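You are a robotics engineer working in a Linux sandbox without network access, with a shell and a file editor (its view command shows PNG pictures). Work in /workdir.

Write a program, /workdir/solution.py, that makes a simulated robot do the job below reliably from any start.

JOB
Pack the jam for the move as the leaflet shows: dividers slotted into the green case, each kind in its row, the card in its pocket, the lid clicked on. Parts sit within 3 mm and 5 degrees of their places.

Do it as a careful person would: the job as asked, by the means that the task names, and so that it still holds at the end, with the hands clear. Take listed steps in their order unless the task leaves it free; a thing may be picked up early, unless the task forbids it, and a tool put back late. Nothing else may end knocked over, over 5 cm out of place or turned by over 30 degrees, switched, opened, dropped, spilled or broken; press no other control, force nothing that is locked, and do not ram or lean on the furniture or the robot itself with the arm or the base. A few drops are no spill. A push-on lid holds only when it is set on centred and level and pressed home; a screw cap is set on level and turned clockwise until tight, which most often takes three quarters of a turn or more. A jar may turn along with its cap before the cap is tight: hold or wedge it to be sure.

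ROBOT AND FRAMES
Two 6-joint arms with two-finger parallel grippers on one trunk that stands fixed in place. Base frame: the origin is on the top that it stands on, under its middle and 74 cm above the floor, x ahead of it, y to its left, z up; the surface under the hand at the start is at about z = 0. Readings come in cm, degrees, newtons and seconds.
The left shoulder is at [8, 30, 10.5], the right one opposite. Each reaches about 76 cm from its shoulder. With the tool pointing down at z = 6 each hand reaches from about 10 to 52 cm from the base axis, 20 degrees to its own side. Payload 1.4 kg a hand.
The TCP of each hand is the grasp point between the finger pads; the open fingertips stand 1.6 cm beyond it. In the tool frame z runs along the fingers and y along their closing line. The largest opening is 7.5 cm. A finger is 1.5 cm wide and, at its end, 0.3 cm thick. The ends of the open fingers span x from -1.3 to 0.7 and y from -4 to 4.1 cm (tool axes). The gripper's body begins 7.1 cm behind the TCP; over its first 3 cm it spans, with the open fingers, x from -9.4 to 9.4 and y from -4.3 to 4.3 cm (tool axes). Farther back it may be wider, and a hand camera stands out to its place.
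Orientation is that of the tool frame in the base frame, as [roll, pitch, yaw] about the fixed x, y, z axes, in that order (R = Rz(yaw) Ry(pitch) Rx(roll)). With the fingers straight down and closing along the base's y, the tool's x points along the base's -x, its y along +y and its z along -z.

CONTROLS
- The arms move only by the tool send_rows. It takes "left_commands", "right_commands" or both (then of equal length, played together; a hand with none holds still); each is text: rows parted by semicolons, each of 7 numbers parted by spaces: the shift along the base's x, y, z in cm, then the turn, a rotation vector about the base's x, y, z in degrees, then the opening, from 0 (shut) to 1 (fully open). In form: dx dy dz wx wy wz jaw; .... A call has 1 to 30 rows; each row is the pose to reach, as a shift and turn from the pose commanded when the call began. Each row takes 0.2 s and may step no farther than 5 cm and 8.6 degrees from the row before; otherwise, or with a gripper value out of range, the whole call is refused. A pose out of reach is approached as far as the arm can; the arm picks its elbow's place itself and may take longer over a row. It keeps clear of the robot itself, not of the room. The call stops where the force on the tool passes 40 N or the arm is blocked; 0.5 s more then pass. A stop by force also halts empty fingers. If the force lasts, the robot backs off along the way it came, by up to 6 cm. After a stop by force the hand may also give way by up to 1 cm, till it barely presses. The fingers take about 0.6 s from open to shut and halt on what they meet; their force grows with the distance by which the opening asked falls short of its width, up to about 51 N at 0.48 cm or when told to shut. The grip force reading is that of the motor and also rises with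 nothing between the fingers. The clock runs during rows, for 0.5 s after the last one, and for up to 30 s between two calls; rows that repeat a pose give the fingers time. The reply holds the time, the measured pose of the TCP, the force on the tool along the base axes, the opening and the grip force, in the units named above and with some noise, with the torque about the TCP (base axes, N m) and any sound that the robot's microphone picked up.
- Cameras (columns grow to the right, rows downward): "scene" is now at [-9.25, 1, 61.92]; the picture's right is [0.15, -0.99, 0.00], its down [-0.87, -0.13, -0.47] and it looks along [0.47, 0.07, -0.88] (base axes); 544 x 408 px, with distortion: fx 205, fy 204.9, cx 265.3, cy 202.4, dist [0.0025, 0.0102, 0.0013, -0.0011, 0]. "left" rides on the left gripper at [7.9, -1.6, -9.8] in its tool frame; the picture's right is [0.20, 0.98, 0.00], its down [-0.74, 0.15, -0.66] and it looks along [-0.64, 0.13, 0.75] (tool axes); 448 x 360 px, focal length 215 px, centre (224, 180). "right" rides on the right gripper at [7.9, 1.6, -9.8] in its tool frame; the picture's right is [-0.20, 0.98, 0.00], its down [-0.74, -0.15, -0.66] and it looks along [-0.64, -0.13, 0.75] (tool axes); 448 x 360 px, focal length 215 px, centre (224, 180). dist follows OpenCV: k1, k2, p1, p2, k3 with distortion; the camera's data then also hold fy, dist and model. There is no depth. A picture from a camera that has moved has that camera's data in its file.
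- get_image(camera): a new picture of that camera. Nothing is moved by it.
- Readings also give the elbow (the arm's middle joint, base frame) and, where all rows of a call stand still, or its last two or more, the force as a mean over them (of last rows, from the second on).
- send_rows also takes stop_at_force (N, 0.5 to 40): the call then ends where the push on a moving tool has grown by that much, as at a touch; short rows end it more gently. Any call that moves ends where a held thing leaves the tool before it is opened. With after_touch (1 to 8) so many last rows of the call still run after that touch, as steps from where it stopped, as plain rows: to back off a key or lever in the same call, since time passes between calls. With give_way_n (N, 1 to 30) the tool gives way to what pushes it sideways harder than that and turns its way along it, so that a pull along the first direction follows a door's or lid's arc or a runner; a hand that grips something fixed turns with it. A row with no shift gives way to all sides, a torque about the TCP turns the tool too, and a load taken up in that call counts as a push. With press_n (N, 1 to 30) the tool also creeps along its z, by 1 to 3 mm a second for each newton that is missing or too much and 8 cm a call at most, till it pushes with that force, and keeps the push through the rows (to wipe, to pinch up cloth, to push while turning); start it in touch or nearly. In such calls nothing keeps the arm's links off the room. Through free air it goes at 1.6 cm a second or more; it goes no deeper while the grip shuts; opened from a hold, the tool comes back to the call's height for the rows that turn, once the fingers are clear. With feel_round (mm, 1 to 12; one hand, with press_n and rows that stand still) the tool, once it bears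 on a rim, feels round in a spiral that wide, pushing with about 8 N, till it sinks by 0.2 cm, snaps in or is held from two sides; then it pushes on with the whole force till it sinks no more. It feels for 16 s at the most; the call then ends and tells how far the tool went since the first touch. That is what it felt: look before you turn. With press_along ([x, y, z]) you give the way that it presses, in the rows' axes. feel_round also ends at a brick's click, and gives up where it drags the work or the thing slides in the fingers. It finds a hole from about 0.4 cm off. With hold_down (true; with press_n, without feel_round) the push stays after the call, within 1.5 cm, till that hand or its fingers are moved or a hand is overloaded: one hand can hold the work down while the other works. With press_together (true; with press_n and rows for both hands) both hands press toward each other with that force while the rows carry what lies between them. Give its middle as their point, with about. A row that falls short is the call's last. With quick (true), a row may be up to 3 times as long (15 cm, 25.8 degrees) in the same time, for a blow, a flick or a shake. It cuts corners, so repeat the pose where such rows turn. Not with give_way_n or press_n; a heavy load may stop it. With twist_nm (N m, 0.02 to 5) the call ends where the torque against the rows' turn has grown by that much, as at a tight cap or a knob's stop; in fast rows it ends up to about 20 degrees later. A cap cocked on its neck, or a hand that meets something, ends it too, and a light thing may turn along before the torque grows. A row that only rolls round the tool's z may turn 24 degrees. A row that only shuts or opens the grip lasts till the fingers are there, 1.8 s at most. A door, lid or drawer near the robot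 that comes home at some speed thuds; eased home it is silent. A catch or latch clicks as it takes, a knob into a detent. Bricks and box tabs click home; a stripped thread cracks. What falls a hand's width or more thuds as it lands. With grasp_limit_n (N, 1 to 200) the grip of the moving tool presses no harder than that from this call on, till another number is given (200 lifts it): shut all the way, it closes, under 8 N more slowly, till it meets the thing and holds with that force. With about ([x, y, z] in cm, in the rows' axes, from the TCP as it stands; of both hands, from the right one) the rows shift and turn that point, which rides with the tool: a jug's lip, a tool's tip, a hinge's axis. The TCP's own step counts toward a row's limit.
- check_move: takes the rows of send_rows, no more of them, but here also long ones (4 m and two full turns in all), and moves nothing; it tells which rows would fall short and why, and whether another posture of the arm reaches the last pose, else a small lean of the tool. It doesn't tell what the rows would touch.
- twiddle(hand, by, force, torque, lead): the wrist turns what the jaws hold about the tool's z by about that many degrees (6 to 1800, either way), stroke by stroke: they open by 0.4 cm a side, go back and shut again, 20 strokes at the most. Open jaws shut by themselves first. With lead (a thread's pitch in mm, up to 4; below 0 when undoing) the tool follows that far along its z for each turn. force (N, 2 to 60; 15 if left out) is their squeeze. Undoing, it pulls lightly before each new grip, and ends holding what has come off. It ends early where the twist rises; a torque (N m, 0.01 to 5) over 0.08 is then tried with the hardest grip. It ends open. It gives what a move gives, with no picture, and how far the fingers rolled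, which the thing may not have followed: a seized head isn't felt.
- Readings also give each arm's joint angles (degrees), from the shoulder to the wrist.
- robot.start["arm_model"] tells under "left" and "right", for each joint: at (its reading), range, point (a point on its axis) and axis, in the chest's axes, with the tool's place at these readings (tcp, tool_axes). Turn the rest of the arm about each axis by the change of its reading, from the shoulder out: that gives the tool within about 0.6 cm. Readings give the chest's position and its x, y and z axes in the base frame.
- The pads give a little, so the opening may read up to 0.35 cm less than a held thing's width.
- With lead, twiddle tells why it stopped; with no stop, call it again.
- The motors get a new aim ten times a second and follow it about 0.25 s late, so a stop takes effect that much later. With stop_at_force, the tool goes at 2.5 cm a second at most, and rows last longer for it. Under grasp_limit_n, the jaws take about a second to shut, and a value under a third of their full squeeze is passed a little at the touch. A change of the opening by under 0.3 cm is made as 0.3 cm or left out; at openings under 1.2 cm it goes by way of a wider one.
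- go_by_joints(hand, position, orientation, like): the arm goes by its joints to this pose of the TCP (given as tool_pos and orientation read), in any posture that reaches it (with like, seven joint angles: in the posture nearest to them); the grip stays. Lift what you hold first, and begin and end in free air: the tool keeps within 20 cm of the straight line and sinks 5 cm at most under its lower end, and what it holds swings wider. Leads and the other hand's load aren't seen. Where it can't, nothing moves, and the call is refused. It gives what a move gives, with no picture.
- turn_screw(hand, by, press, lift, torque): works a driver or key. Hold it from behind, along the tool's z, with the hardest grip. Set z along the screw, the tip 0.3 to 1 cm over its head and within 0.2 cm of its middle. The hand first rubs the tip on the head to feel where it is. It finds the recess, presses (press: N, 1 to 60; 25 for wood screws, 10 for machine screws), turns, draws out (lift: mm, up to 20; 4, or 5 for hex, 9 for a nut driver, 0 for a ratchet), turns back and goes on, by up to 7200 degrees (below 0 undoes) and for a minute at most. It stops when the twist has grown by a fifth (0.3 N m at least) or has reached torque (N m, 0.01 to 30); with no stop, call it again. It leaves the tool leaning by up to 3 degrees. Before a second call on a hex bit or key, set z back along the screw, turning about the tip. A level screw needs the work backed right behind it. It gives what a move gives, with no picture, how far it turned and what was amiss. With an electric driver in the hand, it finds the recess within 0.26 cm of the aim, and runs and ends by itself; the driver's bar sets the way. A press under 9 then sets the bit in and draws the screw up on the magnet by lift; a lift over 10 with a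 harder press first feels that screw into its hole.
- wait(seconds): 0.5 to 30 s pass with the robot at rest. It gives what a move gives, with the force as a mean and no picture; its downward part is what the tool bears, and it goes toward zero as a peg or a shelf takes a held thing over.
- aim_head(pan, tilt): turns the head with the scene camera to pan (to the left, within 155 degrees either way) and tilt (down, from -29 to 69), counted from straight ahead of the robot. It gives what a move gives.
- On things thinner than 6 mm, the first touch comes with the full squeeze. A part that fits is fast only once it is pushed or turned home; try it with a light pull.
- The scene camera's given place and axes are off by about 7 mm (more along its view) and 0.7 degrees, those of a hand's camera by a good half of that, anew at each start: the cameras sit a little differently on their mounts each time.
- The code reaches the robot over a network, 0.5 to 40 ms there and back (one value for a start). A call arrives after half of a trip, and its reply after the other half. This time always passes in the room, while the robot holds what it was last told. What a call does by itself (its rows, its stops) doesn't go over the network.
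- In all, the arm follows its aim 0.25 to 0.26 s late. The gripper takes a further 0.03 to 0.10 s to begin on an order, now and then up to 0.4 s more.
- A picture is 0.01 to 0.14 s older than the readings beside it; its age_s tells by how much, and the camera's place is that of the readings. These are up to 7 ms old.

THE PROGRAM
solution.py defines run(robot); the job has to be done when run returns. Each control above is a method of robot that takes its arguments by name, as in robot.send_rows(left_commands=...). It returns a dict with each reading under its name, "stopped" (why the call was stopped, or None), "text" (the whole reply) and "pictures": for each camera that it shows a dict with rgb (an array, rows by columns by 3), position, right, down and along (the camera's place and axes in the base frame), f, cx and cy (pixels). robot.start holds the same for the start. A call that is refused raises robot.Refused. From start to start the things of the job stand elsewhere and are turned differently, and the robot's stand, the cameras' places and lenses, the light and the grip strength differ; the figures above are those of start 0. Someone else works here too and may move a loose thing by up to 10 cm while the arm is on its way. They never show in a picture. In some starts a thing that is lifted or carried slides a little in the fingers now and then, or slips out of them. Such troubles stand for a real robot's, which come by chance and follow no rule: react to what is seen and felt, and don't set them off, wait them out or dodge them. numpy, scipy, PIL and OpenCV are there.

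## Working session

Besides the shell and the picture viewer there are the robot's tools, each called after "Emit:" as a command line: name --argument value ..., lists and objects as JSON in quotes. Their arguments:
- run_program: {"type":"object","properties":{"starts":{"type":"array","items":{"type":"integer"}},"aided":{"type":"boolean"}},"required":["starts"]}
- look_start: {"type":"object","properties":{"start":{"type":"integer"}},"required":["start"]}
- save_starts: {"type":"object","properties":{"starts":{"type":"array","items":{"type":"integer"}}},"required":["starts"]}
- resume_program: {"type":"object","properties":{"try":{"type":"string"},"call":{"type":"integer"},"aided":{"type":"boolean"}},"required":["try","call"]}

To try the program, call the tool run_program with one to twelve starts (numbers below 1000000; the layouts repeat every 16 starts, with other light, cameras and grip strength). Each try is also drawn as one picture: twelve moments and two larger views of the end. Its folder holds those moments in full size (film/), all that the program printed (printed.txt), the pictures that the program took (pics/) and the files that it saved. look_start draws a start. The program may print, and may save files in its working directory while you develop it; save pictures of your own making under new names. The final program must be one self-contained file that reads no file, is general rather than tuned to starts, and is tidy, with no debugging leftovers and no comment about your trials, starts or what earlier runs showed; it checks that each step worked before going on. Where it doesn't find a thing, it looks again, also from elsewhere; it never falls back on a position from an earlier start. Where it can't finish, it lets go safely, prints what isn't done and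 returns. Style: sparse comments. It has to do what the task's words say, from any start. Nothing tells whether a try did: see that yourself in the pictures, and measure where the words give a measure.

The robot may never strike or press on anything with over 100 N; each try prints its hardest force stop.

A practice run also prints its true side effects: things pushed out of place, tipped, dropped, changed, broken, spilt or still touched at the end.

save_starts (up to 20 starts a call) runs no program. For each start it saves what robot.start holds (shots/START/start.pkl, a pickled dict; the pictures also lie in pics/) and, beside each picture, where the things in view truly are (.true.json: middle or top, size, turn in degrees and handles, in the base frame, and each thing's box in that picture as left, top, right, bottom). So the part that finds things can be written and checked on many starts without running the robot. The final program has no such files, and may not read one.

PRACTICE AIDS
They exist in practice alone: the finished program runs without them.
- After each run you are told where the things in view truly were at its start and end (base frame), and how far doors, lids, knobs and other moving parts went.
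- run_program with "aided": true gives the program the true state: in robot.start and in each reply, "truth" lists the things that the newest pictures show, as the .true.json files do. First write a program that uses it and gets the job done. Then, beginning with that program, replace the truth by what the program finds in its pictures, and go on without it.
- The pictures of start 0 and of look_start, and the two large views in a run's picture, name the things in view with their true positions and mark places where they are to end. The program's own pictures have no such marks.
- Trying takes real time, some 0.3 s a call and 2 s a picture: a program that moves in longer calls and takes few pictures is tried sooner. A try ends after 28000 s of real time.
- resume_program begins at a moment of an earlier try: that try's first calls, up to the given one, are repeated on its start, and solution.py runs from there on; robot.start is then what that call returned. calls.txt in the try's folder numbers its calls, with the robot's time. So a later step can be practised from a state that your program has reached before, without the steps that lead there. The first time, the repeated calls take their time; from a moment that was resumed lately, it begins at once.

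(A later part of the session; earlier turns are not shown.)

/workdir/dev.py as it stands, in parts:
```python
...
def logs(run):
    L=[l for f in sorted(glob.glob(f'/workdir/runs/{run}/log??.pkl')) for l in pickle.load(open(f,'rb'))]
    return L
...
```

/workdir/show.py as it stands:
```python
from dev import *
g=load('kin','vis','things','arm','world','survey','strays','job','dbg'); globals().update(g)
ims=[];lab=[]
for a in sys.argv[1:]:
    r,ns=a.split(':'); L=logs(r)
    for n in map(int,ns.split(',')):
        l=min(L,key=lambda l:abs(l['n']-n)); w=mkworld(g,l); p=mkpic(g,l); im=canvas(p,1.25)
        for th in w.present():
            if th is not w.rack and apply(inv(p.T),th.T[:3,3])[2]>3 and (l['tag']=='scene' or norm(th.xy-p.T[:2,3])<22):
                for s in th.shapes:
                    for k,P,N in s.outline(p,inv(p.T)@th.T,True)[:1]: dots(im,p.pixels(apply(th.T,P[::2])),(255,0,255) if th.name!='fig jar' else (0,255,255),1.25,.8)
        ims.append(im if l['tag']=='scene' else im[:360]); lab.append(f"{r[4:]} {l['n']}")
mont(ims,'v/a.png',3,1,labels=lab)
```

View /workdir/v/a.png

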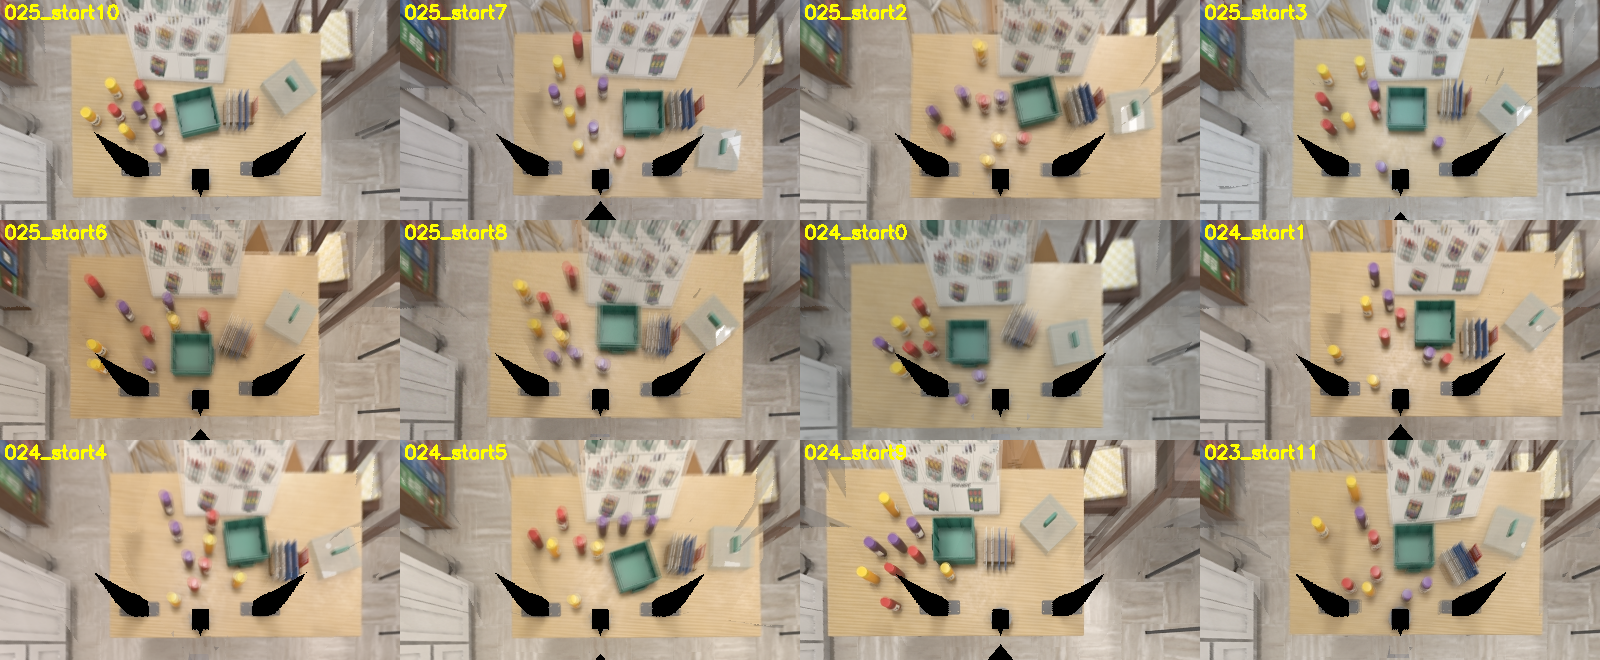

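```bash
cd /workdir && cat > t39.py <<'EOF'
# first picture in which each thing is seen to have moved
from dev import *
L=logs(sys.argv[1]); first={}; out=set()
for l in L:
    for t in l['truth'] or []:
        if 'jar' in t['name'] or t['name'] in('slotted block','jam case','clear lid'):
            k=(t['name'],)+tuple(np.round(t['centre'][:2]))
            if l['n']<60: first[k]=1
            elif k not in first and l['n']<int(sys.argv[2]): first[k]=1; print(l['n'],l['tag'],t['name'],t['centre'],t['tilt'])
EOF
python t39.py 025_start10 460; awk '/^LOCATED 291/,/^TROUBLE 308/' runs/025_start10/debug.txt | cut -c1-150; grep -n "def links" -A22 src/kin.py; python t39.py 025_start7 720;  awk '/^HANDOVER 548/,/^TROUBLE 640/' runs/025_start7/debug.txt | grep -v settle | cut -c1-150 | tail -22
```

```text
313 scene peach jam jar [9.9, 46.9, 3.4] 0
317 scene peach jam jar [22.2, 54.7, 2.5] 90
356 left cherry jam jar [34.1, 17.9, 3.4] 0
356 left fig jam jar [26.6, 14.1, 2.4] 90
382 left cherry jam jar [37.9, 29.7, 2.4] 90
384 left cherry jam jar [36.8, 29.6, 2.4] 90
384 left cherry jam jar [41.6, 28.4, 4.0] 24
384 left fig jam jar [32.1, 28.3, 3.4] 0
386 left cherry jam jar [36.5, 29.6, 2.4] 90
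386 left cherry jam jar [43.5, 28.3, 3.4] 0
431 scene peach jam jar [15.3, 46.0, 2.5] 90
446 left fig jam jar [7.7, 7.8, 2.5] 90
LOCATED 291 white divider (array([42.8, -9.4,  3.4]), array([ 0.4, -0.9,  0. ]), 'table') | true [-0.25 -1.01 -0.04] tilt 88/89
 CKPT 291
RESCUE 4.4 left 1 [7.3 0.  3.3] tilt 105
  297 pin white divider 1.00 [-0.89  0.55  0.02  5.56 -0.63  0.34] | true [-0.25 -1.01 -0.04] tilt 88/89
  settle 0.13 lift -0.41 [0. 0. 0.]
  299 pin white divider 0.50 [ 0.3   0.18 -0.52 -0.19  0.29 -0.41] | true [-0.32 -0.29  0.61] tilt 88/84
  settle 0.06 lift -0.17 [0. 0. 0.]
  301 pin white divider 0.30 [ 0.69 -0.03 -0.03  0.27 -0.08  0.02] | true [-0.76 -0.73  0.72] tilt 88/84
  settle 0.11 lift -0.38 [0. 0. 0.]
  303 pin white divider 0.15 [-0.05 -0.05 -0.01  0.01 -0.09  0.  ] | true [-0.72 -1.36  0.43] tilt 88/84
  settle 0.11 lift -0.38 [0. 0. 0.]
 GRASP 305 0.23
drop from [45.55 -8.87  4.85]
DROP 308 left white divider [43.4  -9.25  0.  ] pad [41.55 -2.57  7.9 ]
TROUBLE 308 the white divider FAKE fell
109:    def links(self, q):
110-        """Tool poses, and the places of shoulder, elbow and both wrist joints."""
111-        R = spin(2, q[..., 0])
112-        pitch = np.cumsum(q[..., 1:4] - [0, 90, 0], -1)
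113-        points = [self.base + R @ self.SHOULDER]
114-        for i, link in enumerate([(0, 0, self.UPPER), self.FOREARM, (self.WRIST, 0, 0)]):
115-            points.append(points[-1] + R @ spin(1, pitch[..., i]) @ link)
116-        R = R @ spin(1, pitch[..., 2]) @ spin(2, -q[..., 4]) @ spin(0, q[..., 5]) @ self.FLANGE
117-        return pose(R, points[-1] + R @ self.TOOL), np.stack(points, -2)
118-
119-    def fk(self, q):
120-        return self.links(q)[0]
121-
122-    def ik(self, T):
123-        """Joint angles, whatever their limits; a pose that is too far gives a straight elbow."""
124-        wrist = T[..., :3, 3] - T[..., :3, :3] @ self.TOOL - self.base
125-        yaw = np.arctan2(wrist[..., 1], wrist[..., 0])
126-        M = spin(2, -np.degrees(yaw)) @ T[..., :3, :3] @ self.FLANGE.T
127-        pitch = np.arctan2(-M[..., 2, 0], M[..., 0, 0])
128-        r = norm(wrist[..., :2]) - self.WRIST * np.cos(pitch) - self.SHOULDER[0]
129-        z = wrist[..., 2] + self.WRIST * np.sin(pitch) - self.SHOULDER[2]
130-        a, b = self.UPPER, norm(self.FOREARM)
131-        bend = np.arccos(np.clip((r * r + z * z - a * a - b * b) / (2 * a * b), -1, 1))
487 scene slotted block [36.3, -38.6, 1.1] 0
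  579 see case [ 0.03 -0.01 -0.01 -0.22  0.16 -0.04] [-0.05 -0.    0.04] 0.77/229
  579 refit blue divider [ 0.   -0.    0.01  0.03 -0.02 -0.  ] 0.86/50 z 0.86 | true [-2.98  0.1   3.3 ] err [0.01 0.1  0.24] yaw 0.1 tilt 0.0/0.2
  584 see case [ 0.01 -0.01 -0.07  0.03  0.13  0.03] [-0.    0.01 -0.03] 0.84/389
  584 refit blue divider [-0.   -0.01 -0.03  0.21 -0.14 -0.17] 0.92/56 z 0.40 | true [-2.98  0.1   2.6 ] err [-0.03  0.1   0.  ] yaw -1.0 tilt 0.0/0.0
 DONE blue divider [-0.   -0.01 -0.03  0.21 -0.14 -0.17] 0.92  | true [-2.98  0.1   2.6 ] err [-0.03  0.1   0.  ] yaw -1.0 tilt 0.0/0.0
 CKPT 584
PLAN 1.4 right card (np.int64(0), np.int64(2)) t=1124/1565
  587 see rack [-0.    0.01 -0.    0.02  0.02  0.  ] [ 0.19 -0.57 -0.12] 0.12/8
  587 see rack [ 0.03  0.01  0.01  0.01 -0.07  0.03] [-2.95 -2.14 -0.83] 0.24/11
TROUBLE 587 the rack is not where it was
 CKPT 587
 SEEK rack 0.00 True [ 14.85 -37.75  72.3 ]
 CKPT 612
PLAN 1.4 right card (np.int64(1), np.int64(2)) t=1168/1607
  616 see rack [ 0.01 -0.01  0.01 -0.06 -0.04  0.01] [-0.11  0.47 -0.37] 0.26/17
  616 see rack [ 0.   -0.    0.01 -0.03 -0.02  0.01] [-0.1   0.55 -0.93] 0.26/17
TROUBLE 616 the rack is not where it was
 CKPT 616
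 SEEK rack 0.00 True [ 71.7   78.48 112.53]
 CKPT 640
PLAN inf left card (np.int64(0), np.int64(0)) t=1219/1653
TROUBLE 640 no arm can bring the card
```

```bash
cd /workdir && awk '/^HANDOVER 330/,0' runs/025_start3/debug.txt | grep -v -e settle -e ' see ' | cut -c1-190 | awk 'NR<26 || NR>70' | head -60
```

```text
HANDOVER 330 0 [-32. -45. 149.  -6.  -9. -76.] t=599
  335 pin card 1.00 [ 0.02 -1.32 -0.95  0.69  0.09 -2.24] | true [-1.33  1.02  0.71] tilt 100/99
  337 pin card 0.50 [-0.09 -0.01  0.04 -1.85  0.92  1.98] | true [-2.08  0.87 -0.76] tilt 100/99
  339 pin card 0.30 [ 0.01  0.05 -0.27 -0.07  0.16  0.16] | true [-2.07  0.89 -0.65] tilt 100/100
  341 pin card 0.15 [-0.02  0.1   0.18 -0.   -0.07 -0.06] | true [-2.29  0.72 -0.65] tilt 100/100
 GRASP 343 0.22
 CKPT 347
 PUT 347 width 0.19
  350 refit card [-0.04 -0.04  0.04 -0.09  0.23  0.04] 0.57/31 z 8.64 | true [  0.17 -10.4   13.3 ] err [0.01 0.01 1.26] yaw 0.3 tilt 2.0/0.6
SLID 350 card [ 0.3  -0.02 -0.57 -0.03  1.16 -0.05]
  353 refit card [-0.01 -0.01  0.01 -0.05  0.05  0.01] 0.81/43 z 3.57 | true [  0.07 -10.4    7.5 ] err [ 0.06 -0.04  0.53] yaw 0.1 tilt 1.0/0.2
  358 refit card [-0.01 -0.01  0.01 -0.04  0.26  0.  ] 0.83/48 z 3.64 | true [ -0.13 -10.6    7.6 ] err [-0.01 -0.12  0.56] yaw 0.1 tilt 1.0/0.1
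  364 refit card [-0.   -0.02  0.01 -0.07  0.04  0.01] 0.81/42 z 4.01 | true [  0.07 -10.5    7.9 ] err [ 0.08 -0.06  0.49] yaw -0.2 tilt 1.0/0.5
  367 refit card [-0.01 -0.01  0.01 -0.05  0.15  0.01] 0.85/62 z 3.69 | true [ -0.03 -10.5    7.6 ] err [ 0.06 -0.12  0.51] yaw -0.0 tilt 1.0/0.1
  375 refit card [-0.   -0.02  0.01 -0.06 -0.02  0.01] 0.79/42 z 3.57 | true [ -0.13 -10.5    7.5 ] err [ 0.07 -0.05  0.53] yaw 0.1 tilt 1.0/0.2
  380 refit card [-0.01 -0.    0.01  0.02  0.02 -0.  ] 0.81/43 z 3.54 | true [ -0.02 -10.7    7.6 ] err [-0.01 -0.17  0.66] yaw 0.1 tilt 0.0/0.3
  388 refit card [ 0.   -0.01  0.   -0.03 -0.04  0.  ] 0.81/43 z 3.81 | true [  0.17 -10.5    7.9 ] err [ 0.04 -0.07  0.69] yaw -0.1 tilt 1.0/0.5
  391 refit card [ 0.   -0.    0.01 -0.01 -0.04  0.  ] 0.81/43 z 3.74 | true [  0.17 -10.5    7.8 ] err [ 0.08 -0.12  0.66] yaw 0.2 tilt 1.0/0.1
  396 refit card [-0.   -0.01  0.   -0.03  0.16 -0.01] 0.86/63 z 3.90 | true [ -0.13 -10.6    8.  ] err [-0.01 -0.12  0.7 ] yaw 0.5 tilt 1.0/0.1
  401 refit card [-0.   -0.    0.01 -0.01  0.1  -0.  ] 0.86/63 z 3.84 | true [ -0.03 -10.5    7.9 ] err [-0.02 -0.11  0.66] yaw -0.2 tilt 1.0/0.2
  409 refit card [ 0.   -0.    0.01 -0.   -0.07  0.  ] 0.81/43 z 3.61 | true [ -0.13 -10.3    7.6 ] err [-0.01 -0.1   0.59] yaw -0.1 tilt 1.0/0.1
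  414 refit card [ 0.    0.01  0.    0.04 -0.02 -0.01] 0.81/43 z 3.67 | true [  0.17 -10.2    7.7 ] err [ 0.14 -0.12  0.63] yaw -0.2 tilt 0.0/0.3
  420 refit card [-0.   -0.   -0.   -0.02  0.02 -0.  ] 0.81/43 z 3.65 | true [  0.27 -10.5    7.7 ] err [ 0.09 -0.12  0.65] yaw 0.4 tilt 0.0/0.2
  424 refit card [-0.  -0.   0.   0.   0.1 -0. ] 0.81/43 z 3.71 | true [  0.37 -10.5    7.8 ] err [ 0.08 -0.13  0.69] yaw 0.0 tilt 1.0/0.2
  428 refit card [-0.   -0.   -0.   -0.04  0.08 -0.  ] 0.81/43 z 3.95 | true [ -0.23 -10.61   8.  ] err [ 0.06 -0.15  0.65] yaw 0.1 tilt 1.0/0.4
```

```bash
cd /workdir && awk '/^HANDOVER 330/,0' runs/025_start3/debug.txt | grep -E 'refit card|TROUBLE|SLID|DONE|PUT' | cut -c1-170 | awk 'NR>18 && (NR%3==0 || !/refit/)' | tail -22; python show.py 025_start3:341,350,358,388 025_start7:553,587; grep -n "class Boxes" -A75 src/vis.py
```

```text
TROUBLE 433 the card does not go in
 PUT 442 width 0.19
  451 refit card [-0.01 -0.   -0.   -0.02  0.1  -0.  ] 0.81/43 z 3.74 | true [  0.07 -10.5    7.8 ] err [ 0.06 -0.1   0.66] yaw 0.0 tilt 1.0/0.1
  462 refit card [-0.01 -0.    0.   -0.02  0.05 -0.01] 0.81/43 z 3.87 | true [ -0.02 -10.7    7.9 ] err [ 0.1  -0.11  0.63] yaw 0.8 tilt 1.0/0.3
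  477 refit card [ 0.01 -0.   -0.   -0.03 -0.08 -0.  ] 0.81/43 z 3.85 | true [  0.17 -10.6    7.9 ] err [ 0.07 -0.1   0.65] yaw -0.0 tilt 1.0/0.3
  492 refit card [ 0.01  0.   -0.    0.   -0.09 -0.  ] 0.81/43 z 3.89 | true [ -0.03 -10.4    7.9 ] err [ 0.02 -0.16  0.61] yaw -0.1 tilt 1.0/0.5
  504 refit card [ 0.01 -0.    0.   -0.01 -0.05  0.  ] 0.81/42 z 3.69 | true [  0.47 -10.49   7.8 ] err [ 0.14 -0.13  0.71] yaw -0.1 tilt 0.0/0.0
TROUBLE 519 the card does not go in
 PUT 528 width 0.19
  534 refit card [-0.   -0.   -0.   -0.01 -0.05  0.  ] 0.81/42 z 3.68 | true [  0.07 -10.5    7.8 ] err [ 0.06 -0.12  0.72] yaw 0.5 tilt 1.0/0.3
  547 refit card [-0.01 -0.   -0.01 -0.02  0.02 -0.01] 0.81/43 z 3.73 | true [  0.07 -10.5    7.7 ] err [ 0.1  -0.11  0.57] yaw 0.0 tilt 1.0/0.1
  561 refit card [-0.01 -0.   -0.01 -0.04  0.03  0.  ] 0.81/43 z 3.82 | true [ -0.02 -10.7    7.9 ] err [-0.04 -0.13  0.68] yaw 0.3 tilt 0.0/0.3
  573 refit card [-0.    0.   -0.01 -0.01 -0.03 -0.  ] 0.81/42 z 3.78 | true [ -0.03 -10.5    7.8 ] err [ 0.11 -0.12  0.62] yaw 0.1 tilt 0.0/0.0
  586 refit card [-0.01 -0.    0.   -0.   -0.06  0.  ] 0.71/24 z 0.82 | true [  0.17 -10.3    4.8 ] err [ 0.13 -0.07  0.58] yaw -0.0 tilt 0.0/0.2
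 DONE card [ 0.04  0.01 -0.03 -0.34  0.11 -0.09] 0.66  | true [  0.17 -10.3    3.8 ] err [ 0.17 -0.03  0.  ] yaw 0.0 tilt 0.0/0.0
204:class Boxes:
205-    """A shape of one colour, made of boxes (x0, x1, y0, y1, z0, z1)."""
206-
207-    def __init__(self, boxes, key, spacing=0.5, usable=None, crease=None, close=None, clear=False, rounding=0.0):
208-        boxes = np.array(boxes, float) + np.tile([rounding, -rounding], 3)
209-        self.lo, self.hi, self.key, self.crease = boxes[:, 0::2], boxes[:, 1::2], key, crease
210-        self.close, self.clear, self.rounding = close or key, clear, rounding
211-        points, ways = [], []
212-        for lo, hi in zip(self.lo, self.hi):
213-            for way in np.eye(3):
214-                n = int((hi - lo) @ way / spacing) or int(close is not None)
215-                for u, v in ((0, 0), (0, 1), (1, 0), (1, 1)):
216-                    corner = u * np.roll(way, 1) + v * np.roll(way, 2)
217-                    points.append(lo + (hi - lo) * (corner + np.outer(np.arange(n) + 0.5, way) / max(n, 1)))
218-                    ways.append(np.tile(way, (n, 1)))
219-        points, ways = np.vstack(points), np.vstack(ways)
220-        keep = usable(points) if usable else slice(None)
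221-        self.points, self.ways = points[keep], ways[keep]
222-
223-    def hits(self, T, rays):
224-        """Depth and face axis that camera rays meet; T is the shape's pose in the camera."""
225-        origin, d = inv(T)[:3, 3], rays @ T[:3, :3]
226-        d = np.where(np.abs(d) < 1e-9, 1e-9, d)[:, None]
227-        a, b = (self.lo - origin) / d, (self.hi - origin) / d
228-        near = np.minimum(a, b)
229-        t = near.max(2)
230-        t = np.where((t < np.maximum(a, b).min(2)) & (t > 0), t, np.inf)
231-        i, k = np.arange(len(rays)), t.argmin(1)
232-        return t[i, k], near[i, k].argmax(1)
233-
234-    def depth(self, T, rays):
235-        return self.hits(T, rays)[0]
236-
237-    def surface(self, spacing):
238-        """For each part, points on it and their outward normals, as long as the area that they stand for."""
239-        points, normals, lo, size = [], [], self.lo[0] - self.rounding, self.hi[0] - self.lo[0] + 2 * self.rounding
240-        for axis, side in itertools.product(range(3), (0, 1)):
241-            cuts = [[side] if i == axis else middles(size[i], spacing) for i in range(3)]
242-            face = lo + size * np.array(list(itertools.product(*cuts)))
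243-            points.append(face)
244-            normals.append(np.tile(np.eye(3)[axis] * (2 * side - 1) * size.prod() / size[axis] / len(face), (len(face), 1)))
245-        return [(np.vstack(points), np.vstack(normals))]
246-
247-    def outline(self, pic, T, close):
248-        """Visible edges as (key, points, picture normals that point out of the key)."""
249-        uv, n, ok = picture_normals(pic, T, self.points, self.ways)
250-        z = apply(T, self.points)[:, 2]
251-        ok[ok] = self.depth(T, pic.rays(uv[ok])) > z[ok] - 0.03
252-        points, uv, n, z = self.points[ok], uv[ok], n[ok], z[ok]
253-        depth, face = map(np.array, zip(*[self.hits(T, pic.rays(uv + s * n)) for s in (-1.6, -0.1, 0.1, 1.6)]))
254-        hit = np.isfinite(depth)
255-        groups = [(self.close if close else self.key, hit[1] & ~hit[2] & ~hit[3], hit[2] & ~hit[1] & ~hit[0])]
256-        if self.crease and tilt(pic.T @ T) < 40:
257-            top = (face == 2) & (np.abs(depth - z) < 0.8)
258-            wall = hit & (face != 2) & self.crease(points)
259-            groups.append((bright, top[:2].all(0) & wall[2:].all(0), top[2:].all(0) & wall[:2].all(0)))
260-        groups = [(key, a | b, np.where(a[:, None], n, -n)) for key, a, b in groups]
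261-        out = np.c_[groups[0][2], -(groups[0][2] * pic.rays(uv)[:, :2]).sum(1)]
262-        points = points + self.rounding * (out / norm(out)[:, None]) @ T[:3, :3]
263-        return [(key, points[used], normals[used]) for key, used, normals in groups]
264-
265-
266-class Round:
267-    """A jar: cylinders (radius, z0, z1) on one axis, the last of them the cap."""
268-
269-    def __init__(self, cylinders, key):
270-        self.radius, self.z0, self.z1 = np.array(cylinders, float).T
271-        self.key, self.clear = key, False
272-
273-    def depths(self, T, rays):
274-        origin, d = inv(T)[:3, 3], rays @ T[:3, :3]
275-        a, b = (d[:, :2] ** 2).sum(1)[:, None] + 1e-12, (d[:, :2] @ origin[:2])[:, None]
276-        room = b * b - a * (origin[:2] @ origin[:2] - self.radius ** 2)
277-        root = np.sqrt(np.maximum(room, 0))
278-        ends = [(z - origin[2]) / (d[:, 2:] + 1e-12) for z in (self.z0, self.z1)]
279-        near = np.maximum((-b - root) / a, np.minimum(*ends))
```

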